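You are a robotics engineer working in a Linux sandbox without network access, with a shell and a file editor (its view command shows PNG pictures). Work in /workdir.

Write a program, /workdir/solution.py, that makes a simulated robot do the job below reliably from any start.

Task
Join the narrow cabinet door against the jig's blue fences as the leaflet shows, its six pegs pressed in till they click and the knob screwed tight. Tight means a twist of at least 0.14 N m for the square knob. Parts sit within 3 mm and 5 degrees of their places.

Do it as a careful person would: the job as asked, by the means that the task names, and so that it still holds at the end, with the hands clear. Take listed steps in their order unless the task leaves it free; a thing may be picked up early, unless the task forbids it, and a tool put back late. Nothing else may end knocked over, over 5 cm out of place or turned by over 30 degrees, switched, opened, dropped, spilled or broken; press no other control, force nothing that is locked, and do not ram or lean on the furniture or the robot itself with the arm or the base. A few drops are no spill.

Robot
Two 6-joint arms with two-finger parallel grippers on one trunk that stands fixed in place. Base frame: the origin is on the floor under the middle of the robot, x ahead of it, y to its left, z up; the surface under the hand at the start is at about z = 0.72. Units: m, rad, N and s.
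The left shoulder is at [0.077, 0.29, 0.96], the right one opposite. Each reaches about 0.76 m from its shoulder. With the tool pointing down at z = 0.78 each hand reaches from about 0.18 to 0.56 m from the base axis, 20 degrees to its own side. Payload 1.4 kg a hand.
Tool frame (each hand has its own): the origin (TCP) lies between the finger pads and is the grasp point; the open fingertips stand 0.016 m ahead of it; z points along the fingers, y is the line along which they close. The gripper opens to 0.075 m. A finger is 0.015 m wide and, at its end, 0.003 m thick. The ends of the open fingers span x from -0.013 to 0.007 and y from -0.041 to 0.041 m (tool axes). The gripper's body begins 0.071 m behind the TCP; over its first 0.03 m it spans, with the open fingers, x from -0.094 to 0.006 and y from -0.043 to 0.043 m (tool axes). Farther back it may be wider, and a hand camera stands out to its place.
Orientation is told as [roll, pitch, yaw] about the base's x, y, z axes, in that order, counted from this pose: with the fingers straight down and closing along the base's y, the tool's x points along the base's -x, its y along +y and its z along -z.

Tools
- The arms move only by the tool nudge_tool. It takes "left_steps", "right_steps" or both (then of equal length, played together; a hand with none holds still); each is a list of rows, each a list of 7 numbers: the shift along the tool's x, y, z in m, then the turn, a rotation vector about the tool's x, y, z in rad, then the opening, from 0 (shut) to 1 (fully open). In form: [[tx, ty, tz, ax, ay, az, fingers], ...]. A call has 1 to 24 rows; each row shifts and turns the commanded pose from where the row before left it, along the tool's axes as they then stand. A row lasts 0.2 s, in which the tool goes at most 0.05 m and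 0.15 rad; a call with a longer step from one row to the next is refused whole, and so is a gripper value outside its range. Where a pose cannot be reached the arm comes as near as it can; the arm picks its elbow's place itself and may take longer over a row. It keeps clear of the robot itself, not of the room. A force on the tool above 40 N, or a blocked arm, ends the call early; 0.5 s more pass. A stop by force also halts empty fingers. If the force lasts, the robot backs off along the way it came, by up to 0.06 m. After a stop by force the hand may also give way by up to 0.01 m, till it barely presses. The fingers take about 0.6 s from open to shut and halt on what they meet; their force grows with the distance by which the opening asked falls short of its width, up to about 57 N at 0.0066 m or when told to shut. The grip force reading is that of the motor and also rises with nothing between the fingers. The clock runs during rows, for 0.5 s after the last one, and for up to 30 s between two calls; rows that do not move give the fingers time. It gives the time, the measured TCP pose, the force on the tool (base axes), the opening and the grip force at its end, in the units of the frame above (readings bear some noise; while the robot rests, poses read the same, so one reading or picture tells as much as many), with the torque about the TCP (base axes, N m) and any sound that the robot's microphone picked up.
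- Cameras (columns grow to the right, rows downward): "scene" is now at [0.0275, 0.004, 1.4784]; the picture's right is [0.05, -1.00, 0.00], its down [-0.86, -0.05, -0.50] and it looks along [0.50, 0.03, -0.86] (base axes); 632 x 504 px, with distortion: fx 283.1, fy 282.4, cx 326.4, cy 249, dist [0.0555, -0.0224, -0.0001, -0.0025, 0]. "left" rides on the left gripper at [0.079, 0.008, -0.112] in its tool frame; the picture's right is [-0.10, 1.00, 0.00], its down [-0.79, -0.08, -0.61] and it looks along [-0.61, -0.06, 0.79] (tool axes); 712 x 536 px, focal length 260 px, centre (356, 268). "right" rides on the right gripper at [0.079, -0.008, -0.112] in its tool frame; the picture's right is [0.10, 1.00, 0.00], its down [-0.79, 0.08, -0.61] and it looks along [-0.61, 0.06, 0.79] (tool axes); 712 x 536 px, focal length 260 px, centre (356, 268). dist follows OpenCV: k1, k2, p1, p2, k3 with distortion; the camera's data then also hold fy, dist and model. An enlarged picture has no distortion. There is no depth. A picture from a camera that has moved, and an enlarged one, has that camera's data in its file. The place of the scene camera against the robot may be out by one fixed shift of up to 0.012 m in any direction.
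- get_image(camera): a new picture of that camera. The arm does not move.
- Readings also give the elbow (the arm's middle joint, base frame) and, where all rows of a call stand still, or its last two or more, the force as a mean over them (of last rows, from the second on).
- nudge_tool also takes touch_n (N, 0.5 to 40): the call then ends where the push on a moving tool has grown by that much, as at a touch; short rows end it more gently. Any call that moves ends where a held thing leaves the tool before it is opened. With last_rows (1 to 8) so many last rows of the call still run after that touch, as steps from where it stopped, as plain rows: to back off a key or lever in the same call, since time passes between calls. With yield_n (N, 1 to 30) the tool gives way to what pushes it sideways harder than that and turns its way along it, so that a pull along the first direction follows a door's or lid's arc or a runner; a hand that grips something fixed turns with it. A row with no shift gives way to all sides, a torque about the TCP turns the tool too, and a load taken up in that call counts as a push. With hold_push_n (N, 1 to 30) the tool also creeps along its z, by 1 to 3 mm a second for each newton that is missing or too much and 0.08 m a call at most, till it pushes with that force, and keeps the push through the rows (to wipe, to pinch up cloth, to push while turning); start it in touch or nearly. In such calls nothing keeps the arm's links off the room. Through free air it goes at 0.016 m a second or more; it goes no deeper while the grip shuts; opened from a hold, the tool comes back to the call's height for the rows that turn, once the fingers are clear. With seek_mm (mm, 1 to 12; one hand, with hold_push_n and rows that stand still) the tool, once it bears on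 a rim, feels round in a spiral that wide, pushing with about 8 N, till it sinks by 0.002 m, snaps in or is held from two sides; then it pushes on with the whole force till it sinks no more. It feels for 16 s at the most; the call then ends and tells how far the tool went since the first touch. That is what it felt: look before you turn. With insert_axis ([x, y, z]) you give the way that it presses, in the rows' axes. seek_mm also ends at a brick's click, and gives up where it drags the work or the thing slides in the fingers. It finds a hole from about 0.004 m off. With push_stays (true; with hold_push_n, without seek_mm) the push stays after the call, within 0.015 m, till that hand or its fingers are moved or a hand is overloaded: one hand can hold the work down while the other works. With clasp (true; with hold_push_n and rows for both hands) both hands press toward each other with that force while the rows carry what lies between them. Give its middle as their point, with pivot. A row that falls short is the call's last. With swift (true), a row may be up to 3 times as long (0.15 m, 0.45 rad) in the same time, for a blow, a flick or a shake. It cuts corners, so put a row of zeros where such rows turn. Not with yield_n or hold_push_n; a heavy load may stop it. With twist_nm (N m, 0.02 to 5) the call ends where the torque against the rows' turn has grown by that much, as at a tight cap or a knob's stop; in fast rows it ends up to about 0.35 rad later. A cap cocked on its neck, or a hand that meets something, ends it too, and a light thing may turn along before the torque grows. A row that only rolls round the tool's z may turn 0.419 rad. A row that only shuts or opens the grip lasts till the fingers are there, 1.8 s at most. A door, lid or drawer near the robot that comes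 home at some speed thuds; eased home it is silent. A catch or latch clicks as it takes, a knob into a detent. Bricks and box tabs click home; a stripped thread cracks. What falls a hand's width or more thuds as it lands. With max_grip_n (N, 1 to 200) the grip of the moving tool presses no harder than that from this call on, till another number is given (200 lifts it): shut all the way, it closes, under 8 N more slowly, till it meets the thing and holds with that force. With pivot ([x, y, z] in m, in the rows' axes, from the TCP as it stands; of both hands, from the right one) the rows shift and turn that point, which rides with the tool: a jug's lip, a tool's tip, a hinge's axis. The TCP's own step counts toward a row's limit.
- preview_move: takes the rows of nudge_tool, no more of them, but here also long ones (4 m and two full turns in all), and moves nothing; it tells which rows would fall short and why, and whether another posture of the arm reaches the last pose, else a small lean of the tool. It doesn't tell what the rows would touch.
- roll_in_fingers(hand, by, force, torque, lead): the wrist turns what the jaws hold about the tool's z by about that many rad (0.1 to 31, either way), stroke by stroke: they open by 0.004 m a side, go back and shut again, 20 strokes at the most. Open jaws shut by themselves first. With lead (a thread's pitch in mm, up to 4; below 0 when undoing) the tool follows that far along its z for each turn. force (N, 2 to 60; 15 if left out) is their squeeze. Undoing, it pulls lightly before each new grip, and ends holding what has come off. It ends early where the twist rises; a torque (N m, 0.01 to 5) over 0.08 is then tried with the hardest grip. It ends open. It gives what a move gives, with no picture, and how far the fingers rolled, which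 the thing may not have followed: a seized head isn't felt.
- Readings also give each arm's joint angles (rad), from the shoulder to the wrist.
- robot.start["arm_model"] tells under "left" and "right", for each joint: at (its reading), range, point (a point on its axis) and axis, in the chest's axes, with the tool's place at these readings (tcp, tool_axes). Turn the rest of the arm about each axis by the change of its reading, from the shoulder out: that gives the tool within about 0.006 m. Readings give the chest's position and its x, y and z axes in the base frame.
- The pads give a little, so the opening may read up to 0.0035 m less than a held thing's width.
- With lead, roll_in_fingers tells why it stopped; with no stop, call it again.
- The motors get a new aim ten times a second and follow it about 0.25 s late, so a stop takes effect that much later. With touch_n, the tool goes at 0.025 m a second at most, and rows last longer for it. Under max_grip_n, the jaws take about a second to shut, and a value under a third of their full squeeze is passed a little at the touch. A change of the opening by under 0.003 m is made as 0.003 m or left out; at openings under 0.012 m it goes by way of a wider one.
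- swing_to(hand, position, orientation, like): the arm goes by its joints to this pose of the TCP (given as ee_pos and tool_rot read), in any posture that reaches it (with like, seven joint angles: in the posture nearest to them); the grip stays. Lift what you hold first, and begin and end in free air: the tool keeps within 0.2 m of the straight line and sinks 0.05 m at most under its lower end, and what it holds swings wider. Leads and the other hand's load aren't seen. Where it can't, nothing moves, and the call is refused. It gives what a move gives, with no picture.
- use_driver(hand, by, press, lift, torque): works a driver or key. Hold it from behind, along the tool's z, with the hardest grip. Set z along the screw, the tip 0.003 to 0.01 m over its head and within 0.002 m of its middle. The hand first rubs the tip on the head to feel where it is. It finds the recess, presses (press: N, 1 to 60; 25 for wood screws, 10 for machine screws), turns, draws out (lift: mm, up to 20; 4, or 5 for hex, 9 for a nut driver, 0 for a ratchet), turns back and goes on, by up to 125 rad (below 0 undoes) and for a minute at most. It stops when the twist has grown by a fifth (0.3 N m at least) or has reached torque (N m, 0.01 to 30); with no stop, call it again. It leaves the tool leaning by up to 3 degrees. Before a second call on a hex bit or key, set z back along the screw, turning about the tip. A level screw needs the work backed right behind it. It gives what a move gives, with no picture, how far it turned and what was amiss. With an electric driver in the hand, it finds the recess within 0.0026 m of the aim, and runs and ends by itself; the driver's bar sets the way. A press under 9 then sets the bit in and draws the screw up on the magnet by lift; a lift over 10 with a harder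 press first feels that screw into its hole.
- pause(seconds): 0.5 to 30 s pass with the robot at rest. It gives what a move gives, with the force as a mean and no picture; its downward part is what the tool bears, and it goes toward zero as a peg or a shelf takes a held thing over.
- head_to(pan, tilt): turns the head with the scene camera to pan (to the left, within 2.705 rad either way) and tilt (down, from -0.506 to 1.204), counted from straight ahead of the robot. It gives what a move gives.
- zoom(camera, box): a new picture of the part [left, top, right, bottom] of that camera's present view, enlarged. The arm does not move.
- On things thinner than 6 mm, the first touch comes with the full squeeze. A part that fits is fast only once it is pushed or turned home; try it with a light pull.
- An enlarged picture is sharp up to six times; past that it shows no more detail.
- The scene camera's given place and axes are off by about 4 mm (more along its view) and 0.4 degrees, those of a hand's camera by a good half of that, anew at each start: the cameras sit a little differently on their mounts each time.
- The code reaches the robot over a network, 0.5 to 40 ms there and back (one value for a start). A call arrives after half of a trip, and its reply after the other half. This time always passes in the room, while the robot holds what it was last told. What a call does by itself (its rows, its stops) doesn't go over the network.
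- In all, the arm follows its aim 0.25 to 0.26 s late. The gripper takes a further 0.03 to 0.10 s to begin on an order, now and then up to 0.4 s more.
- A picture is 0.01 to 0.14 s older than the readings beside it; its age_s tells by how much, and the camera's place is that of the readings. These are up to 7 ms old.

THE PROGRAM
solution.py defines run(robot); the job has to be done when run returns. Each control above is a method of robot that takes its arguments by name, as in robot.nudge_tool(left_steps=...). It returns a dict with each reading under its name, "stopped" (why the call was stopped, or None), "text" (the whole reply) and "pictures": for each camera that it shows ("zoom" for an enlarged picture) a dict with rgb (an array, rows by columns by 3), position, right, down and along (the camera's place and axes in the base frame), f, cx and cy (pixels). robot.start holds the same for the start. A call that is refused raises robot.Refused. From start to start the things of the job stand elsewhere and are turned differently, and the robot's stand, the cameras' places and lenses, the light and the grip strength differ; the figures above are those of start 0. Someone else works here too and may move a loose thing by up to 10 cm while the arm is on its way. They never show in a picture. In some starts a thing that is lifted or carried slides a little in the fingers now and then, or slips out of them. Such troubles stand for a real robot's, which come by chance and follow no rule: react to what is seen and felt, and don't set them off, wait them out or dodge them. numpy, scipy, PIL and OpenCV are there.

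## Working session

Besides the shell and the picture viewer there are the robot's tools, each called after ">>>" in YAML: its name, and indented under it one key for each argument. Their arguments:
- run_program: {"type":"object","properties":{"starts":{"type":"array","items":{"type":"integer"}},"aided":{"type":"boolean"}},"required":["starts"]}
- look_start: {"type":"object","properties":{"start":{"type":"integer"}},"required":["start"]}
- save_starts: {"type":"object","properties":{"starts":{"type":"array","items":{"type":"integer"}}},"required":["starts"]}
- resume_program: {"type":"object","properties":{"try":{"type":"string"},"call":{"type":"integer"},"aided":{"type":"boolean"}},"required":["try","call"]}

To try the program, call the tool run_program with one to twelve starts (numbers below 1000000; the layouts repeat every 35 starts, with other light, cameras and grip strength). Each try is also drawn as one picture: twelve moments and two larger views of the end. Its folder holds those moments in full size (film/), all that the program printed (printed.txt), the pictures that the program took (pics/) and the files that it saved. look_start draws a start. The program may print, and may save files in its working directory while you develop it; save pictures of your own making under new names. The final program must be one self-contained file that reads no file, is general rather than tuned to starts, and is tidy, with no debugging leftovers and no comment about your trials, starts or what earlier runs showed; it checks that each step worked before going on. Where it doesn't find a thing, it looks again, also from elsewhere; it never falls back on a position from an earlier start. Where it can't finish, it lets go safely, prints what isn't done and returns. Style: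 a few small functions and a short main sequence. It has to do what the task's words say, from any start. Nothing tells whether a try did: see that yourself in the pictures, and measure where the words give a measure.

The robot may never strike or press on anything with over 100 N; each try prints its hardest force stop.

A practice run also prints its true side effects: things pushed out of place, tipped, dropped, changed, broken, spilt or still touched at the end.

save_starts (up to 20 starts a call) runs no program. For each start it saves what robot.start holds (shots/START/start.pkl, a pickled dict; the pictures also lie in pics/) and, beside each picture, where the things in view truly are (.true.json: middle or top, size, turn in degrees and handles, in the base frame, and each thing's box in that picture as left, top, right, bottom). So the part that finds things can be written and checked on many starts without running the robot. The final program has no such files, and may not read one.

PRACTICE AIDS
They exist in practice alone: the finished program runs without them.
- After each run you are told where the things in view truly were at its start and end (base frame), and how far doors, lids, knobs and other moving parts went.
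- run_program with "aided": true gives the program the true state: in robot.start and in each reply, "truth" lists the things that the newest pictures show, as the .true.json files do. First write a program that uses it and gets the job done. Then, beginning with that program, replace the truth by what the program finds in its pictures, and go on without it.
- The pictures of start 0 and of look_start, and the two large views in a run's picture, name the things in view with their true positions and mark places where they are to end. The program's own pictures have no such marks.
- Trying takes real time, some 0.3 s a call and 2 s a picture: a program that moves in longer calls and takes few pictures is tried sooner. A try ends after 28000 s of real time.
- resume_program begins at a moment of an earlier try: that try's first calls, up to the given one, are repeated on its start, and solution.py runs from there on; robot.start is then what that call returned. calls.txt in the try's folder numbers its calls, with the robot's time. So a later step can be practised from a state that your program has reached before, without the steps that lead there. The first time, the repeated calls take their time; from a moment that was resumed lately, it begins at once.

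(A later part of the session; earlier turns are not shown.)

```bash
cd /workdir; cat src/00_head.py src/10_shapes.py src/20_fit.py
```

```text
"""Join the narrow cabinet door on its jig: frame, six pegs, knob.

The head camera finds the things; the hand cameras, matched against edge models of the things, tell where the
soft arms truly are.  Lengths are in m and angles in rad, except in the shapes, which are given in mm.
"""
import functools
import itertools
from collections import Counter, namedtuple

import cv2
import numpy as np
from scipy.spatial import ConvexHull
from scipy.spatial.transform import Rotation

TABLE = 0.72
BOARD = TABLE + 0.012
DOOR_TOP = BOARD + 0.019
UP = np.array([0.0, 0.0, 1.0])
FINGERS_DOWN = np.diag([-1.0, 1.0, -1.0])
RANDOM = np.random.default_rng(0)
DEG = np.pi / 180


class Trouble(Exception):
    """A step did not work out."""


# ---------------------------------------------------------------- poses

def turn(vector):
    """The matrix of a rotation vector; like the other functions here, it takes one or many."""
    vector = np.asarray(vector, float)
    return Rotation.from_rotvec(vector.reshape(-1, 3)).as_matrix().reshape(*vector.shape, 3)


def pose(place=(0, 0, 0), axes=np.eye(3)):
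    T = np.zeros((*np.broadcast_shapes(np.shape(place)[:-1], np.shape(axes)[:-2]), 4, 4))
    T[..., :3, :3], T[..., :3, 3], T[..., 3, 3] = axes, place, 1
    return T


def flat(x, y, z=0.0, yaw=0.0):
    return pose((x, y, z), turn((0, 0, yaw)))


def inverse(T):
    return np.linalg.inv(T)


def apply(T, points):
    origin = T[:3, 3] if T.ndim == 2 else T[..., None, :3, 3]
    return np.asarray(points, float) @ T[..., :3, :3].swapaxes(-1, -2) + origin


def shifted(T, by):
    return pose(T[..., :3, 3] + by, T[..., :3, :3])


def twisted(T, twist):
    """T shifted by twist[:3] and turned about its own origin by twist[3:], both in the outer axes."""
    return pose(T[..., :3, 3] + twist[..., :3], turn(twist[..., 3:]) @ T[..., :3, :3])


def twist_to(start, end):
    change = end[..., :3, :3] @ start[..., :3, :3].swapaxes(-1, -2)
    vector = Rotation.from_matrix(change.reshape(-1, 3, 3)).as_rotvec().reshape(change.shape[:-1])
    return np.concatenate([end[..., :3, 3] - start[..., :3, 3], vector], -1)


def heading(T):
    return np.arctan2(T[..., 1, 0], T[..., 0, 0])


def wrap(angle, period=2 * np.pi):
    return (angle + period / 2) % period - period / 2


def norm(v):
    return np.linalg.norm(v, axis=-1)


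def tool_axes(yaw, tilt, lean=0.0):
    """Fingers down, then pointed ahead by tilt (the camera sinks), leant sideways and turned to yaw."""
    return turn((0, 0, yaw)) @ turn((lean, 0, 0)) @ turn((0, -tilt, 0)) @ FINGERS_DOWN

# ---------------------------------------------------------------- shapes

def box(x0, x1, y0, y1, z0, z1):
    return np.array(list(itertools.product((x0, x1), (y0, y1), (z0, z1))), float)


def slab(half_x, half_y, z0, z1):
    return box(-half_x, half_x, -half_y, half_y, z0, z1)


def ring(radius, z, x=0.0, y=0.0, corners=16):
    a = np.linspace(0, 2 * np.pi, corners + 1)
    return np.c_[x + radius * np.cos(a), y + radius * np.sin(a), np.full(len(a), z)]


def lathe(*profile):
    return np.vstack([ring(radius, z, corners=20)[1:] for radius, z in profile])


class Shape:
    """Convex solids and lines drawn on them, with points along every edge that a picture may show."""

    def __init__(self, solids, lines=(), holes=(), step=2.0, floor=-np.inf):
        self.planes, self.holes, edges = [], np.reshape(holes, (-1, 3)) / 1000, []
        for corners in solids:
            hull = ConvexHull(corners)
            self.planes.append(np.unique(hull.equations.round(5), axis=0) * (1, 1, 1, 0.001))
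            faces = hull.equations[:, :3]
            for i, k in itertools.product(range(len(faces)), range(3)):
                j = hull.neighbors[i, k]
                if j > i and faces[i] @ faces[j] < 0.9995:
                    edges.append((*corners[np.delete(hull.simplices[i], k)], faces[i], faces[j]))
        for line in [*lines, *(ring(3.3, z, x, y) for x, y, z in holes)]:
            edges += [(a, b, UP, -UP) for a, b in zip(line, line[1:])]
        samples = []
        for a, b, one, other in edges:
            count = max(1, round(norm(b - a) / step))
            samples += [((a + (b - a) * (k + 0.5) / count) / 1000, (b - a) / norm(b - a), one, other) for k in range(count)]
        samples = np.array(samples)
        self.skin = samples[np.unique((samples[:, 0] * 500 / step).round(), axis=0, return_index=True)[1], 0]
        self.points, self.tangents, self.one, self.other = samples[samples[:, 0, 2] > floor].transpose(1, 0, 2)
        self.gaps = step / 1000 / (np.arange(len(self.points)) * 0.618034 % 1 + 0.001)
        self.creases = (self.one * self.other).sum(1) < 0.85
        self.solids = [corners / 1000 for corners in solids]
        self.radius = norm(self.points).max()
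        corners = np.vstack([self.points, *self.solids])
        self.bounds = corners.min(0), corners.max(0)

    def outline(self, eye):
        """Which points lie on a crease or on the silhouette, seen from the eye."""
        rays = eye - self.points
        one, other = (rays * self.one).sum(1) > 0, (rays * self.other).sum(1) > 0
        return (one != other) | (self.creases & one)

    def hides(self, points, eye):
        hidden = np.zeros(len(points), bool)
        for planes in self.planes:
            near = points @ planes[:, :3].T + planes[:, 3] + 2e-4
            rise = planes[:, :3] @ eye + planes[:, 3] + 2e-4 - near
            t = -near / np.where(np.abs(rise) < 1e-12, 1e-12, rise)
            hidden |= np.where(rise < 0, t, 0).max(1).clip(0) < np.where(rise >= 0, t, 1).min(1).clip(max=1)
        return hidden

    def distance(self, points):
        """A lower bound on how far the points are from the shape; below zero inside."""
        return np.min([(points @ planes[:, :3].T + planes[:, 3]).max(-1) for planes in self.planes], 0)


RAIL_SOLIDS = [slab(23, 20, 0, 19), np.vstack([slab(41.5, 14, 6.2, 12.8), slab(45.2, 10.4, 7.6, 11.4)])]
RAIL_HOLES = [ring(3.3, 12.8, x) for x in (-35, 35)]
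LEANING = pose(axes=turn((0, 27 * DEG, 0)))
LEAFLET_LINES = [apply(LEANING, [(0, y, 10), (0, y, 271)]) for y in range(-200, 201, 100)] + [
    apply(LEANING, [(0, -200, z), (0, 200, z)]) for z in (10, 97, 184)]
SHAPES = {
    "leaflet": Shape([apply(LEANING, box(0, 1, -211, 211, 0, 297))], LEAFLET_LINES, step=8),
    "jig": Shape([box(-165, 20, -350, 24, 0, 12), box(0, 20, -350, 24, 12, 24.3), box(-165, 0, 0, 24, 12, 24.3)],
                 [ring(4, 24.3, x, y) for x, y in ((11, 13), (11, -165), (11, -335), (-144.5, 13))], step=4),
    "stile": Shape([slab(21, 165, 0, 19)], holes=[(-9, y, 19) for y in (-145, 0, 145)], step=3, floor=0),
    "rail": Shape(RAIL_SOLIDS, RAIL_HOLES, floor=0),
    "knob rail": Shape(RAIL_SOLIDS + [lathe((2, 19), (2, 30), (1.2, 31))], RAIL_HOLES, floor=0),
    "panel": Shape([slab(22.5, 52, 0, 9), np.vstack([slab(27, 52, 6.3, 12.7), slab(29, 50, 7.8, 11.3)]),
                    np.vstack([slab(19, 47.6, 12.7, 12.7), slab(11.6, 39.7, 18.7, 19)])], floor=0),
    "knob": Shape([slab(14.8, 14.8, 17, 24.8), lathe((10, 0), (10, 2), (5, 5)), lathe((4.5, 5), (4.5, 17))],
                  step=1.5),
    "holder": Shape([slab(45, 66, 0, 18)], holes=[(x, y, 18) for x in (-25, 25) for y in (-46, 0, 46)], step=3, floor=0),
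    "peg": Shape([lathe((7, -5), (7, 3.3), (6.2, 4.4), (3, 5)), lathe((1.7, -17), (3, -14.6), (3, -5))], step=1),
}


class Thing:
    def __init__(self, kind, T, shape=None):
        self.kind, self.pose, self.shape = kind, T, shape or SHAPES[kind]
        self.match = 0.0

    @property
    def place(self):
        return self.pose[:3, 3]


FINGER = Shape([np.vstack([box(-6, 6.5, -0.5, 3.8, 16.5, 16.5), box(-24, 7, -0.5, 7, -6, -6)]),
                np.vstack([box(-24, 7, -0.5, 7, -6, -6), box(-75, 8, -0.5, 30, -62, -62)])])
TIP_OUTLINE = np.array([(6.1, 43.3, -6), (5.5, 40.7, 14.6), (5.5, 39.6, 16), (5.5, 37.5, 14.9), (-5.2, 37.5, 14.5),
                        (-23.2, 37.5, -6)])
OPEN_TIPS = Shape([], [TIP_OUTLINE, TIP_OUTLINE * (1, -1, 1)], step=0.6)
TRUNK = Thing("trunk", np.eye(4), Shape([box(-100, 152, -500, 500, 900, 930)], step=100))
PALM = Shape([box(-96, 9, -62, 62, -200, -56)])


def gripper_things(tool, width):
    """The fingers and the palm, as things that hide others."""
    mirror = np.diag([1.0, -1, 1, 1])
    return [Thing("palm", tool, PALM)] + [Thing("finger", tool @ side @ pose((0, width / 2, 0)), FINGER)
                                          for side in (np.eye(4), mirror)]


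# ---------------------------------------------------------------- matching shapes to pictures

def facing_of(normals):
    return np.round(np.arctan2(normals[:, 1], normals[:, 0]) * 8 / np.pi).astype(int) % 8


def gradients(tone):
    """The slope of the colour that changes most, and for eight directions whether it faces about that way."""
    dx, dy = (cv2.Sobel(tone, cv2.CV_32F, *order) / 8 for order in ((1, 0), (0, 1)))
    channel = (dx ** 2 + dy ** 2).argmax(2)[..., None]
    dx, dy = (np.take_along_axis(d, channel, 2)[..., 0] for d in (dx, dy))
    angle = np.arctan2(dy, dx)
    return dx, dy, [np.abs(wrap(angle - k * np.pi / 8, np.pi)) < 0.36 for k in range(8)]


class Picture:
    def __init__(self, data):
        self.rgb, self.f, self.centre = data["rgb"], data["f"], np.array([data["cx"], data["cy"]])
        self.size = np.array(self.rgb.shape[1::-1])
        self.told = pose(data["position"],
                         Rotation.from_matrix(np.c_[data["right"], data["down"], data["along"]]).as_matrix())
        self.tone = cv2.GaussianBlur(np.log(self.rgb.astype(np.float32) + 40), (0, 0), 0.9)

    def distances(self):
        """For each of eight directions, how many pixels it is to the next edge that faces about that way."""
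        dx, dy, facing = gradients(self.tone)
        edges = cv2.Canny(np.int16(dx * 8000), np.int16(dy * 8000), 120, 240, L2gradient=True) > 0
        return np.array([cv2.distanceTransform(np.uint8(~(edges & way)), cv2.DIST_L2, 3) for way in facing])

    def pixels(self, camera, points):
        seen = apply(inverse(camera), points)
        return seen[..., :2] / seen[..., 2:].clip(0.005) * self.f + self.centre

    def within(self, pixels, margin=3):
        return ((pixels > margin) & (pixels < self.size - 1 - margin)).all(-1)

    def find_edges(self, pixels, normals, reach):
        """How far along its normal each pixel lies from the likeliest edge, and how strong that edge is."""
        steps = np.arange(-reach - 2.0, reach + 3)
        line = pixels[:, None] + normals[:, None] * steps[:, None]
        along = normals[:, None, ::-1] * (1, -1)
        profile = sum(cv2.remap(self.tone, (line + along * k).astype(np.float32), None, cv2.INTER_LINEAR,
                                borderMode=cv2.BORDER_REPLICATE) for k in (-1.5, 0, 1.5)) / 3
        slope = norm(profile[:, 2:] - profile[:, :-2]) / 2
        before, here, after = slope[:, :-2], slope[:, 1:-1], slope[:, 2:]
        merit = np.sqrt(here) * (here > before) * (here >= after) * np.exp(-0.8 * (steps[2:-2] / reach) ** 2)
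        best = np.arange(len(pixels)), merit.argmax(1)
        bend = np.minimum(before[best] - 2 * here[best] + after[best], -1e-9)
        return steps[2:-2][best[1]] + ((before[best] - after[best]) / bend / 2).clip(-1, 1), here[best] * (merit[best] > 0)


def spread(*sigmas):
    """A square root of a twist's covariance, without the directions that are fixed."""
    return np.diag(sigmas)[:, np.array(sigmas) > 0]


def sliding(shift, angle):
    return spread(shift, shift, 0, 0, 0, angle)


FIXED = np.zeros((6, 0))


class Fit:
    """Moves a camera and some things, each within its spread, till their edges lie on those in the pictures.

    The camera sits at `mount` on a carrier; `loose` pairs things with spreads; `cover` only hides edges.
    """

    def __init__(self, pictures, carrier, mount, doubt, loose, cover=()):
        self.pictures, self.mount, self.cover = pictures, mount, list(cover)
        self.things = [thing for thing, _ in loose]
        self.starts = [carrier] + [thing.pose for thing in self.things]
        self.roots = [doubt] + [root for _, root in loose]
        ends = np.cumsum([0] + [root.shape[1] for root in self.roots])
        self.spans = [slice(a, b) for a, b in zip(ends, ends[1:])]
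        self.guess = np.zeros(ends[-1])
        self.information = np.eye(ends[-1])
        self.matches, self.overall = [0.0] * len(self.things), 0.0

    def poses(self):
        return [twisted(T, root @ self.guess[span]) for T, root, span in zip(self.starts, self.roots, self.spans)]

    def visible(self):
        carrier, *poses = self.poses()
        eye = (carrier @ self.mount)[:3, 3]
        blockers = [(t.shape, T) for t, T in zip(self.things, poses)] + [(t.shape, t.pose) for t in self.cover]
        result = []
        for thing, T in zip(self.things, poses):
            chosen = np.flatnonzero(thing.shape.outline(apply(inverse(T), eye)))
            sight = (T[:3, 3] - eye) / norm(T[:3, 3] - eye)
            for shape, at in blockers:
                if norm(np.cross(at[:3, 3] - eye, sight)) < shape.radius + 2 * thing.shape.radius:
                    back = inverse(at)
                    chosen = chosen[~shape.hides(apply(back @ T, thing.shape.points[chosen]), apply(back, eye))]
            result.append(chosen)
        return result

    def project(self, picture, visible):
        """Pixels, normals, sizes of a mm in pixels, owners and derivatives by the guess of the edge points."""
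        carrier, *poses = self.poses()
        camera, parts = carrier @ self.mount, []
        for k, (thing, T, chosen) in enumerate(zip(self.things, poses, visible)):
            points = apply(T, thing.shape.points[chosen])
            seen = apply(inverse(camera), points)
            depth = seen[:, 2:].clip(0.005)
            by_place = (camera[:3, :2].T - (seen[:, :2] / depth)[..., None] * camera[:3, 2]) * (picture.f / depth)[..., None]
            tangents = np.einsum("nij,nj->ni", by_place, thing.shape.tangents[chosen] @ T[:3, :3].T)
            slope = np.zeros((len(points), 2, len(self.guess)))
            for index, origin, sign in ((0, carrier, -1), (k + 1, T, 1)):
                by_turn = np.cross((points - origin[:3, 3])[:, None], by_place)
                slope[..., self.spans[index]] = sign * np.concatenate([by_place, by_turn], 2) @ self.roots[index]
            pixels = picture.pixels(camera, points)
            keep = picture.within(pixels) & (seen[:, 2] > 0.02) & (norm(tangents) * thing.shape.gaps[chosen] > 3)
            normals = tangents[:, ::-1] * (1, -1) / norm(tangents).clip(1e-9)[:, None]
            parts.append([a[keep] for a in (pixels, normals, picture.f / depth[:, 0] / 1000, np.full(len(keep), k), slope)])
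        return [np.concatenate(column) for column in zip(*parts)]

    def search(self, tries=1000):
        """Annealed random search over the whole spread, in the first picture."""
        picture = self.pictures[0]
        pixels, normals, _, owner, slope = self.project(picture, self.visible())
        if len(pixels) < 10:
            return self
        share = np.bincount(owner)[owner] ** -0.5
        some = RANDOM.choice(len(pixels), min(300, len(pixels)), replace=False, p=share / share.sum())
        pixels, normals, slope = pixels[some], normals[some], slope[some]
        facing, distances = facing_of(normals), picture.distances
        across = np.einsum("ni,nik->nk", normals, slope)
        stiffness = across.T @ across / len(across)
        guesses = RANDOM.normal(size=(tries, len(self.guess))) * 1.3
        guesses[0] = self.guess
        for blur in np.geomspace(max(3.0, np.trace(stiffness) ** 0.5 / 2.5), 2, 9):
            moved = pixels + ((guesses - self.guess) @ slope.reshape(-1, len(self.guess)).T).reshape(tries, -1, 2)
            column, row = moved.clip(0, picture.size - 1).round().astype(int).transpose(2, 0, 1)
            closeness = np.exp(-0.5 * (distances[facing, row, column] / blur) ** 2).mean(1)
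            score = 70 * closeness - 0.5 * (guesses ** 2).sum(1)
            best = guesses[score.argmax()]
            odds = np.exp((score - score.max()) / 2.5)
            step = np.linalg.cholesky(np.linalg.inv(4 * np.eye(len(best)) + 1.5 * stiffness / blur ** 2))
            guesses = guesses[RANDOM.choice(tries, tries, p=odds / odds.sum())] + RANDOM.normal(size=guesses.shape) @ step.T
            guesses[0] = best
        self.guess = best
        return self

    def refine(self, reaches=(7, 5, 4, 3, 3)):
        """Robust least squares on the nearest edges; also tells how much of each thing lies on an edge."""
        for count, reach in enumerate(reaches):
            if count % 2 == 0:
                visible = self.visible()
            rows = []
            for picture in self.pictures:
                pixels, normals, scale, owner, slope = self.project(picture, visible)
                if len(pixels):
                    offset, strength = picture.find_edges(pixels, normals, reach)
                    rows.append((offset, strength, np.hypot(0.5, 0.15 * scale), owner, np.einsum("ni,nik->nk", normals, slope)))
            if not rows:
                return self
            offset, strength, noise, owner, slope = (np.concatenate(column) for column in zip(*rows))
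            trust = ((strength - 0.012) / 0.025).clip(0, 1)
            change = np.zeros_like(self.guess)
            for _ in range(4):
                miss = offset - slope @ change
                weight = trust / (noise ** 2 + miss ** 2 * (3 / reach) ** 2) / 6
                self.information = np.eye(len(change)) + slope.T @ (slope * weight[:, None])
                change = np.linalg.solve(self.information, slope.T @ (weight * offset) - self.guess)
            self.guess = self.guess + change
        on_edge = (strength > 0.018) & (np.abs(offset - slope @ change) < 2 * noise)
        self.matches = [on_edge[owner == k].sum() / max(20, (owner == k).sum()) for k in range(len(self.things))]
        self.overall = on_edge.sum() / max(60, len(on_edge))
        return self

    def keep(self):
        """Gives the things their fitted poses and returns the carrier's."""
        carrier, *poses = self.poses()
        for thing, T, match in zip(self.things, poses, self.matches):
            thing.pose, thing.match = T, match
        return carrier

    def kept(self):
        self.keep()
        return self.things[0]
```

```bash
cd /workdir; cat src/30_find.py src/40_arm.py
```

```text
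# ---------------------------------------------------------------- finding things with the head camera

REGION = box(0.17, 0.83, -0.6, 0.6, TABLE, TABLE + 0.03)
CELL = 0.0025


def mosaic(tiles):
    """Enlarged pictures from one place, joined into one picture."""
    f = np.mean([tile["f"] for tile in tiles])
    corners = [((0, 0), tile["rgb"].shape[1::-1]) - np.array([tile["cx"], tile["cy"]]) for tile in tiles]
    corners = np.vstack([c * f / tile["f"] for c, tile in zip(corners, tiles)])
    centre, size = -corners.min(0), tuple(int(n) for n in np.ptp(corners, axis=0))
    total, weight = 0, 1e-6
    for tile in tiles:
        scale = f / tile["f"]
        warp = np.c_[scale * np.eye(2), centre - scale * np.array([tile["cx"], tile["cy"]])]
        inner = np.pad(np.ones(np.array(tile["rgb"].shape[:2]) - 6, np.uint8), 3)
        share = cv2.warpAffine(cv2.distanceTransform(inner, cv2.DIST_L1, 3).clip(0, 12), warp, size)[..., None]
        total = total + share * cv2.warpAffine(tile["rgb"], warp, size, flags=cv2.INTER_CUBIC)
        weight = weight + share
    return Picture({**tiles[0], "rgb": np.uint8(total / weight), "f": f, "cx": centre[0], "cy": centre[1]})


class Overview:
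    """A picture of the table from high up, and the search for things in it."""

    def __init__(self, picture, camera, cover):
        self.picture, self.camera, self.cover, self.maps = picture, camera, list(cover), {}
        self.xs, self.ys = (np.arange(REGION[0, k] - 0.03, REGION[-1, k], CELL / 2) for k in (0, 1))

    def open_view(self):
        """Which pixels no cover takes up."""
        mask = np.uint8(self.picture.rgb.any(2))
        for thing in self.cover:
            for solid in thing.shape.solids:
                corners = self.picture.pixels(self.camera, apply(thing.pose, solid))
                cv2.fillConvexPoly(mask, cv2.convexHull(np.int32(corners.clip(-9999, 9999))), 0)
        return cv2.erode(mask, np.ones((5, 5)))

    def edge_map(self, height):
        """Seen from straight above at this height: how near each cell is to an edge, for eight directions."""
        if height not in self.maps:
            points = np.stack(np.broadcast_arrays(self.xs, self.ys[:, None], TABLE + height), -1)
            pixels = self.picture.pixels(self.camera, points).astype(np.float32)
            dx, dy, facing = gradients(cv2.remap(self.picture.tone, pixels, None, cv2.INTER_LINEAR))
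            strength = ((np.hypot(dx, dy) - 0.012) / 0.06).clip(0, 1)
            near = np.array([cv2.blur(cv2.dilate(strength * way, np.ones((3, 3))), (3, 3)) for way in facing])
            near = np.where(cv2.remap(self.open_view, pixels, None, cv2.INTER_NEAREST), near, 0.2)
            self.maps[height] = np.pad(np.uint16(100 * near[:, ::2, ::2]), ((0, 0), (160, 160), (160, 160)))
        return self.maps[height]

    def candidates(self, kind, count):
        """The poses on the table in which the edges of the shape's upper faces lie best on edges."""
        shape = SHAPES[kind]
        upper = np.flatnonzero((np.maximum(shape.one[:, 2], shape.other[:, 2]) > 0.99) & (shape.points[:, 2] < 0.03))
        upper = upper[np.linspace(0, len(upper) - 1, 70).astype(int)]
        heights = np.array([0.0125, 0.019, 0.0245])[np.digitize(shape.points[upper, 2], (0.016, 0.022))]
        rows, columns = len(self.ys[::2]), len(self.xs[::2])
        best, best_yaw = np.zeros((rows, columns), np.uint16), np.zeros((rows, columns))
        limit = {"jig": 0.2, "knob": np.pi / 4}.get(kind, np.pi / 2)
        for yaw in np.arange(-limit, limit, 0.0035 / shape.radius):
            offsets = np.round(apply(flat(0, 0, 0, yaw), shape.points[upper])[:, :2] / CELL).astype(int) + 160
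            facing = facing_of(apply(flat(0, 0, 0, yaw + np.pi / 2), shape.tangents[upper]))
            score = sum(self.edge_map(height)[k, j:j + rows, i:i + columns]
                        for (i, j), k, height in zip(offsets, facing, heights))
            best_yaw[score > best] = yaw
            best = np.maximum(best, score)
        for _ in range(count):
            j, i = np.unravel_index(best.argmax(), best.shape)
            cv2.circle(best, (int(i), int(j)), 7, 0, -1)
            yield flat(self.xs[2 * i], self.ys[2 * j], TABLE, best_yaw[j, i])

    def fit(self, kind, T, root, doubt=FIXED, more_cover=()):
        return Fit([self.picture], self.camera, np.eye(4), doubt, [(Thing(kind, T), root)], [*self.cover, *more_cover])

    def find_jig(self):
        """Finds the jig and, by its known size, the true height and tilt of the camera."""
        fits = [self.fit("jig", T, sliding(0.008, 0.015), spread(0, 0, 0.008, 0.006, 0.006, 0)).search().refine()
                for T in self.candidates("jig", 4)]
        fit = max(fits, key=lambda fit: fit.matches[0])
        self.camera, self.maps = fit.keep(), {}
        return fit.things[0]

    def find_leaflet(self, jig):
        fits = [self.fit("leaflet", jig.pose @ flat(x, y), sliding(0.025, 0.12)).search().refine()
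                for x in (0.07, 0.11, 0.15) for y in (-0.21, -0.16, -0.11)]
        return max(fits, key=lambda fit: fit.matches[0]).kept()

    def find_parts(self, wanted, known):
        """The best matches, as many of each kind as wanted, that overlap neither each other nor known things."""
        options, eye = [], self.camera[:3, 3]
        for kind in set(wanted):
            root = sliding(0.002, 0.002 / SHAPES[kind].radius)
            for T in self.candidates(kind, wanted.count(kind) + len(known) + 7):
                ray = T[:3, 3] + 0.016 * UP - eye
                ground = ground_under(ray_at(eye, ray, BOARD + 0.016), known)
                T = pose(ray_at(eye, ray, ground + 0.016) - 0.016 * UP, T[:3, :3])
                options += [self.fit(kind, T @ flat(0, 0, 0, yaw), root).refine().kept()
                            for yaw in ((0, np.pi) if kind == "stile" else (0,))]
        found = []
        for thing in sorted(options, key=lambda t: -t.match * t.shape.radius ** 0.15):
            if thing.kind.endswith("rail") and (thing.kind == "knob rail") != self.has_stud(thing):
                continue
            if (thing.match > 0.5 and [t.kind for t in found].count(thing.kind) < wanted.count(thing.kind)
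                    and not any(overlap(thing, other) for other in found + known)):
                found.append(thing)
        return found

    def has_stud(self, rail):
        spots = apply(rail.pose, np.vstack([ring(radius, z) for radius in (0.5, 1.5, 3) for z in (19, 23, 27)]) / 1000)
        pixels = self.picture.pixels(self.camera, spots).astype(np.float32)
        tones = cv2.remap(self.picture.tone, pixels[None], None, cv2.INTER_LINEAR)[0]
        return np.ptp(tones, axis=0).max() > 0.25

    def hue(self):
        """Red over green and green over blue, judged against the grey table."""
        tone = np.log(cv2.GaussianBlur(self.picture.rgb.astype(np.float32), (0, 0), 0.8) + 8)
        hue = tone[..., :2] - tone[..., 1:]
        return hue - np.median(hue[(norm(hue) < 0.25) & (self.open_view > 0)], 0)

    def table_edge(self, start, outward):
        """Where the grey of the table, or the view of it, ends on the way outward from the start."""
        across = np.cross(UP, outward) * np.linspace(-0.14, 0.14, 40)[:, None]
        line = start + np.outer(np.arange(0, 0.35, 0.002), outward)
        pixels = self.picture.pixels(self.camera, line[:, None] + across).astype(np.float32)
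        other = np.where(self.open_view, self.hue.sum(2) > 0.17, 1).astype(np.float32)
        off = cv2.remap(other, pixels, None, cv2.INTER_NEAREST, borderValue=1).mean(1) > 0.8
        return line[np.r_[off[:-1], True].argmax()]

    def walnut(self):
        """How much each pixel has the pegs' colour."""
        hue = self.hue
        return ((hue[..., 0] - 0.7 * np.abs(hue[..., 1] - 0.5 * hue[..., 0]) - 0.04) / 0.13).clip(0, 1) * self.open_view

    def blobs(self, distance):
        """How much each pixel is the middle of a walnut spot as large as a peg's head at this distance."""
        size = 0.007 * self.picture.f / distance
        return size, cv2.GaussianBlur(self.walnut, (0, 0), 0.5 * size) - cv2.GaussianBlur(self.walnut, (0, 0), 1.6 * size)

    def find_pegs(self, count, known):
        (size, blobs), found = self.blobs(self.camera[2, 3] - TABLE), []
        for _ in range(count + 20):
            row, column = np.unravel_index(blobs.argmax(), blobs.shape)
            if blobs[row, column] < 0.2:
                break
            cv2.circle(blobs, (int(column), int(row)), int(1.8 * size), 0, -1)
            peg = self.peg_at(np.array([column, row]), known)
            if peg.match > 0.66 and all(norm(peg.place - other.place) > 0.011 for other in found + known):
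                found.append(peg)
        return sorted(found, key=lambda peg: -peg.match)[:count]

    def peg_near(self, place, known):
        size, blobs = self.blobs(norm(place - self.camera[:3, 3]))
        pixels = np.stack(np.indices(blobs.shape)[::-1], -1)
        blobs = blobs * np.exp(-(norm(pixels - self.picture.pixels(self.camera, place)) / size / 2) ** 2)
        return self.peg_at(pixels[np.unravel_index(blobs.argmax(), blobs.shape)], known)

    def peg_at(self, pixel, known):
        """The peg that best explains the colour and the edges around this pixel."""
        options = map(self.walnut_likeness, peg_poses(self.camera[:3, 3], self.ray(pixel), known))
        options = [(likeness - 0.25 * (T[2, 2] < 0.9 and T[2, 3] > BOARD + 0.01), T) for likeness, T in options]
        pegs = []
        for likeness, T in sorted(options, key=lambda pair: -pair[0])[:3]:
            pegs.append(self.fit("peg", T, sliding(0.001, 0.1), more_cover=known).refine((4, 3, 2)).kept())
            pegs[-1].match = 0.6 * likeness + 0.4 * pegs[-1].match
        return max(pegs, key=lambda peg: peg.match)

    def ray(self, pixel):
        return self.camera[:3, :3] @ np.r_[(pixel - self.picture.centre) / self.picture.f, 1]

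    def walnut_likeness(self, T):
        """How well the outline of a peg near this pose covers the colour, and the pose shifted to fit best."""
        solids = SHAPES["peg"].solids[:1 if T[2, 2] > 0.9 else 2]
        middle = self.picture.pixels(self.camera, T[:3, 3])
        scale = norm(T[:3, 3] - self.camera[:3, 3]) / self.picture.f / 0.0004
        outline = np.zeros((100, 100), np.float32)
        for solid in solids:
            corners = (self.picture.pixels(self.camera, apply(T, solid)) - middle) * scale + 49.5
            cv2.fillConvexPoly(outline, cv2.convexHull(np.int32(corners.round())), 1)
        patch = cv2.warpAffine(self.walnut, np.c_[scale * np.eye(2), 59.5 - scale * middle], (120, 120))
        _, likeness, _, corner = cv2.minMaxLoc(cv2.matchTemplate(patch, outline, cv2.TM_CCOEFF_NORMED))
        ray = self.ray(middle + (np.array(corner) - 10) / scale)
        return likeness, pose(ray_at(self.camera[:3, 3], ray, T[2, 3]), T[:3, :3])


def ray_at(eye, ray, height):
    return eye + ray * (height - eye[2]) / ray[2]


def ground_under(place, things):
    """The height of the highest surface at this place."""
    line = np.c_[np.tile(place[:2], (40, 1)), TABLE + 0.001 * np.arange(40) + 0.0005]
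    inside = np.any([thing.shape.distance(apply(inverse(thing.pose), line)) < 0 for thing in things], 0)
    return line[inside, 2].max(initial=TABLE - 0.0005) + 0.0005


def peg_poses(eye, ray, known):
    """How a peg that is seen along this ray may rest: lying, on its head, or in a hole of the holder."""
    ground = ground_under(ray_at(eye, ray, TABLE + 0.007), known)
    ground = ground_under(ray_at(eye, ray, ground + 0.007), known)
    for yaw in np.arange(24) * 15 * DEG:
        yield flat(*ray_at(eye, ray, ground + 0.007), yaw) @ pose(axes=turn((0, -np.pi / 2, 0)))
    yield pose(ray_at(eye, ray, ground + 0.005), FINGERS_DOWN)
    for thing in known:
        for hole in apply(thing.pose, thing.shape.holes):
            if norm(ray_at(eye, ray, hole[2] + 0.005) - hole - 0.005 * UP) < 0.009:
                yield pose(hole + 0.005 * UP)


def overlap(one, other):
    inner = [apply(inverse(b.pose) @ a.pose, a.shape.skin * 0.85 + a.shape.skin.mean(0) * 0.15) for a, b in ((one, other), (other, one))]
    return min(other.shape.distance(inner[0]).min(), one.shape.distance(inner[1]).min()) < -0.001

# ---------------------------------------------------------------- an arm, and how it differs from its readings

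JOINTS = [0, 1, 3, 4, 5, 6]
USUAL_ERRORS = np.r_[[0] * 6, 0, 1, 11, 15, [0] * 8, 2.2, 1.3, 0.4, 0.2, 1.2, 0.6, [0] * 6] / 1000
ERROR_SIZES = np.r_[[40] * 6, 4, 4, 8, 8, 9, 9, 9, 15, 15, 1, 1, 1, [0.6] * 6, 1, 1, 1, 3, 3, 3] / 1000
PLAY = 0.0023
FRICTION_LAG = np.array([1.5, 5.0, 3.0, 8.0, 8.0, 8.0]) / 1000
READING_NOISE = np.r_[[0.0003] * 3, [0.001] * 3]


def read_pose(reply, side):
    return pose(reply[side + "_ee_pos"], Rotation.from_euler("xyz", reply[side + "_tool_rot"]).as_matrix() @ FINGERS_DOWN)


def straight(*corners):
    """Poses close together on straight lines through the corners."""
    poses = [corners[0]]
    for corner in corners[1:]:
        leg = twist_to(poses[-1], corner)
        count = int(max(norm(leg[:3]) / 0.008, norm(leg[3:]) / 0.05)) + 2
        poses += list(twisted(poses[-1], np.outer(np.arange(1, count + 1) / count, leg)))
    return np.array(poses)


class Linkage:
    """The arm's joints, with a Kalman filter on its errors.

    The errors are: six joint offsets, four sags under gravity, the base's shift and tilt, the tool's shift, six
    backlashes, and a twist that holds only near the present pose.  `taut` tells which way each backlash is taken up.
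    """

    def __init__(self, start, side):
        model = start["arm_model"][side]
        self.zero, self.limits = np.array(model["at"])[JOINTS], np.array(model["range"])[JOINTS].T + [[0.03], [-0.03]]
        self.limits[0, 2] = 0.36
        self.pivots = np.array(model["point"])[JOINTS] + start["chest position"]
        self.axes = np.array(model["axis"])[JOINTS]
        self.axes /= norm(self.axes)[:, None]
        self.tool = pose(np.add(model["tcp"], start["chest position"]),
                         Rotation.from_matrix(np.transpose(model["tool_axes"])).as_matrix())
        self.errors, self.covariance, self.taut = USUAL_ERRORS, np.diag(ERROR_SIZES ** 2), np.zeros(6)

    def chain(self, q):
        """The tool's pose as it would be read, its twist for each joint, and the joints' places."""
        T, pivots, axes = pose(np.zeros((*q.shape[:-1], 3))), [], []
        for k, (pivot, axis) in enumerate(zip(self.pivots, self.axes)):
            pivots.append(T[..., :3, :3] @ pivot + T[..., :3, 3])
            axes.append(T[..., :3, :3] @ axis)
            R = turn((q[..., k, None] - self.zero[k]) * axis)
            T = T @ pose(pivot - R @ pivot, R)
        T, pivots, axes = T @ self.tool, np.stack(pivots, -2), np.stack(axes, -2)
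        return T, np.concatenate([np.cross(axes, T[..., None, :3, 3] - pivots), axes], -1).swapaxes(-1, -2), pivots

    def gravity(self, q):
        """Roughly the torques that the links' weights put on the four middle joints."""
        T, twists, pivots = self.chain(q)
        centres = [(pivots[..., k, :] + pivots[..., k + 1, :]) / 2 for k in (1, 2, 3)]
        centres += [pivots[..., 5, :], (T @ (-0.044, 0, -0.09, 1))[..., :3]]
        weights = 9.81 * np.array([1.3, 1.0, 0.45, 0.4, 0.6])
        return np.stack([sum(w * (np.cross(UP, c - pivots[..., j, :]) * twists[..., 3:, j]).sum(-1)
                             for c, w in zip(centres[j - 1:], weights[j - 1:])) for j in range(1, 5)], -1)

    def true(self, q):
        """The tool's true pose at these readings, and its twists for each error."""
        torques = self.gravity(q)
        bent = q + self.errors[:6]
        bent[..., 1:5] += self.errors[6:10] * torques
        T, twists, _ = self.chain(bent)
        slope = np.zeros((*q.shape[:-1], 6, len(self.errors)))
        slope[..., :6], slope[..., 6:10] = twists, twists[..., 1:5] * torques[..., None, :]
        slope[..., :5, 10:15], slope[..., :3, 15:18] = np.eye(5), T[..., :3, :3]
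        slope[..., 18:24], slope[..., 24:] = -twists * self.taut, np.eye(6)
        for k in (0, 1):
            slope[..., :3, 13 + k] = np.cross(np.eye(3)[k], T[..., :3, 3] - self.pivots[0])
        return twisted(T, slope[..., 10:] @ self.errors[10:]), slope

    def solve(self, targets, seed=None, rounds=18):
        """The readings that bring the tool to the targets, and by how much (m) they miss."""
        if seed is None:
            wrist = targets[..., :3, 3] - 0.19 * targets[..., :3, 2] - self.pivots[0]
            seed = np.zeros((*targets.shape[:-2], 6)) + (0, 0.6, 1.6, 0.6, 1.57, 0)
            seed[..., 0] = self.axes[0, 2] * np.arctan2(wrist[..., 1], wrist[..., 0])
        q, scale = np.zeros((*targets.shape[:-2], 6)) + seed, np.r_[1, 1, 1, 0.15, 0.15, 0.15]
        for _ in range(rounds):
            T, slope = self.true(q)
            miss, twists = twist_to(T, targets) * scale, slope[..., :6] * scale[:, None]
            if norm(miss).max() < 2e-5:
                break
            pull = np.einsum("...ij,...i->...j", twists, miss)
            free = ~((q <= self.limits[0]) & (pull < 0) | (q >= self.limits[1]) & (pull > 0))
            twists = twists * free[..., None, :]
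            damping = (2e-5 + 0.2 * norm(miss) ** 2 / (norm(miss) + 0.01))[..., None, None] * np.eye(6)
            step = np.linalg.solve(twists.swapaxes(-1, -2) @ twists + damping, (pull * free)[..., None])[..., 0]
            q = (q + step).clip(*self.limits)
        return q, norm(miss)

    def forget_local(self, travel):
        kept = np.r_[np.ones(24), np.full(6, np.exp(-travel / 0.15))]
        self.errors = self.errors * kept
        self.covariance = self.covariance * np.outer(kept, kept) + np.diag((1 - kept ** 2) * ERROR_SIZES ** 2)

    def doubt(self, q):
        slope = self.true(q)[1]
        return np.linalg.cholesky(slope @ self.covariance @ slope.T + np.diag(READING_NOISE ** 2))

    def learn(self, q, fit):
        """Takes in what a fit that began with doubt(q) has found out about the tool's pose."""
        gain = self.covariance @ self.true(q)[1].T @ np.linalg.inv(fit.roots[0]).T
        self.errors = self.errors + gain @ fit.guess[:6]
        self.covariance = self.covariance - gain @ (np.eye(6) - np.linalg.inv(fit.information)[:6, :6]) @ gain.T


class Arm(Linkage):
    def __init__(self, robot, side):
        super().__init__(robot.start, side)
        self.robot, self.side, self.sign = robot, side, 1 if side == "left" else -1
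        self.q, self.opening, self.held, self.hold = self.zero, 0.075, None, None
        self.parking = pose((0.15, 0.55 * self.sign, 1.02), tool_axes(0.9 * self.sign, 0))
        self.view = Picture(robot.start["pictures"][side])
        self.note(robot.start)
        self.command = self.read
        self.mount = inverse(self.read) @ self.view.told

    def note(self, reply):
        self.reply, self.read = reply, read_pose(reply, self.side)
        self.width, self.force = reply[self.side + "_width"], np.array(reply[self.side + "_ft_force"])
        q = self.readings_for(self.read, np.array(reply[self.side + "_joint angles"])[JOINTS])
        self.forget_local(0.25 * norm(q - self.q))
        self.q, self.taut = q, (self.taut + (q - self.q) / PLAY).clip(-1, 1)

    def readings_for(self, T, q, damping=1e-3):
        for _ in range(2):
            there, twists, _ = self.chain(q)
            q = q + np.linalg.solve(twists.T @ twists + damping * np.eye(6), twists.T @ twist_to(there, T))
        return q

    @property
    def pose(self):
        return self.true(self.q)[0]

    def send(self, commands, **options):
        """Plays poses, as the robot would read them, row by row; tells whether all were played."""
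        for first in range(0, len(commands), 24):
            poses = np.array([self.command, *commands[first:first + 24]])
            steps = twist_to(np.eye(4), inverse(poses[:-1]) @ poses[1:])
            rows = [[*step, float(self.opening / 0.075)] for step in steps.tolist()]
            self.note(self.robot.nudge_tool(**{self.side + "_steps": rows}, **options))
            self.command = poses[-1]
            if self.reply["stopped"]:
                passed = np.vstack([twisted(T, np.outer(np.linspace(0, 1, 50), leg))
                                    for T, leg in zip(poses, twist_to(poses[:-1], poses[1:]))])
                self.command = passed[norm(twist_to(passed, self.read) * (1, 1, 1, 0.1, 0.1, 0.1)).argmin()]
                return False
        return True

    def play(self, commands, pace, **options):
        """Goes through these joint commands, easing in and out."""
        poses = np.array([self.command, *self.chain(np.array(commands))[0]])
        legs = twist_to(poses[:-1], poses[1:])
        time = np.r_[0, np.cumsum(np.maximum(norm(legs[:, :3]) / 0.046, norm(legs[:, 3:]) / 0.138) / pace + 1e-9)]
        count = int(np.ceil(time[-1] + 1.2))
        speeds = np.minimum(np.minimum(np.arange(count) + 0.6, np.arange(count)[::-1] * 0.5 + 0.25), 1)
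        at = np.interp(np.cumsum(speeds) / speeds.sum() * time[-1], time, np.arange(len(time)))
        leg = at.astype(int).clip(0, len(legs) - 1)
        poses = twisted(poses[leg], legs[leg] * (at - leg)[:, None])
        return self.send([*poses, poses[-1]], **options)

    @property
    def lead(self):
        """How far each joint's command is ahead of its reading."""
        return self.readings_for(self.command, self.q, 1e-7) - self.q

    def follow(self, path, pace, **options):
        """Goes through these joint readings, with each joint's command ahead by its friction and backlash."""
        lead, taut, commands = self.lead, self.taut, []
        for q, step in zip(path, np.diff([self.q, *path], axis=0)):
            lead, taut = (lead + 6 * step).clip(-FRICTION_LAG, FRICTION_LAG), (taut + step / PLAY).clip(-1, 1)
            commands.append(q + lead + (taut - self.taut) * self.errors[18:24])
        arrived = self.play(commands, pace, **options)
        if arrived:
            self.taut = taut
        return arrived

    def move(self, *targets, pace=0.4, **options):
        """Straight lines of the tool through the targets."""
        path, miss = self.solve(straight(self.pose, *targets)[1:], self.q)
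        if miss.max() > 0.006:
            raise Trouble("the way is out of reach")
        return self.follow(path, pace, **options)

    def shift(self, by, pace=0.12, **options):
        """A small move by the three big joints alone, which stick and slip less than those of the wrist."""
        slope, lead = self.true(self.q)[1][:3, :3], self.lead
        step = np.r_[np.linalg.solve(slope.T @ slope + 2e-4 * np.eye(3), slope.T @ by), 0, 0, 0]
        way = np.sign(step) * (np.abs(step) > 0.0005)
        start = self.q + np.where(way, way * np.maximum(FRICTION_LAG, lead * way) + (way - self.taut) * self.errors[18:24], lead)
        before = self.pose
        arrived = self.play([start, start + step], pace, **options)
        debug("shift", self, by, before, step)
        return arrived

    def miss(self, target, point=(0, 0, 0)):
        """The way from a point that rides on the tool to where it is with the tool at the target."""
        return apply(target, point) - apply(self.pose, point)

    def settle(self, target, point=(0, 0, 0), tolerance=0.0006, tries=4):
        """Small corrections till the point is in its place; the height matters less."""
        if norm(twist_to(self.pose, target)[3:]) > 0.025:
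            self.move(target, pace=0.2)
        for _ in range(tries):
            if norm(self.miss(target, point) * (1, 1, 0.5)) > tolerance:
                self.shift(self.miss(target, point))

    def grip(self, opening, **options):
        self.opening = min(opening, 0.075)
        self.send([self.command] * 2, **options)

    def swing(self, T):
        """Goes by the robot's own way to a pose as it is read, which also renews the record of the command."""
        self.robot.swing_to(hand=self.side, position=T[:3, 3].tolist(),
                            orientation=Rotation.from_matrix(T[:3, :3] @ FINGERS_DOWN).as_euler("xyz").tolist())
        self.command = T
        self.send([T])

    def picture(self, points=None, margin=0.02):
        """A picture of the hand's camera, enlarged around the points if there are any."""
        if points is None:
            return Picture(self.robot.get_image(camera=self.side)["pictures"][self.side])
        view, camera = self.view, self.pose @ self.mount
        pixels = view.pixels(camera, points).clip(0, view.size)
        half = np.ptp(pixels, axis=0) / 2 + margin * view.f / norm(points.mean(0) - camera[:3, 3])
        half = view.size / 2 * np.clip((2 * half / view.size).max(), 1 / 6, 1)
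        middle = ((pixels.min(0) + pixels.max(0)) / 2).clip(half, view.size - half)
        return Picture(self.robot.zoom(camera=self.side, box=np.r_[middle - half, middle + half].tolist())["pictures"]["zoom"])

    def find_mount(self):
        """The open fingertips show how the camera sits on the hand."""
        picture = self.picture(apply(self.pose, OPEN_TIPS.points), 0.008)
        fit = Fit([picture], self.mount, np.eye(4), spread(*[0.0025] * 3, *[0.004] * 3),
                  [(Thing("tips", np.eye(4), OPEN_TIPS), FIXED)]).search().refine()
        if fit.matches[0] > 0.8:
            self.mount = fit.keep()
        return fit.matches[0] > 0.8
```

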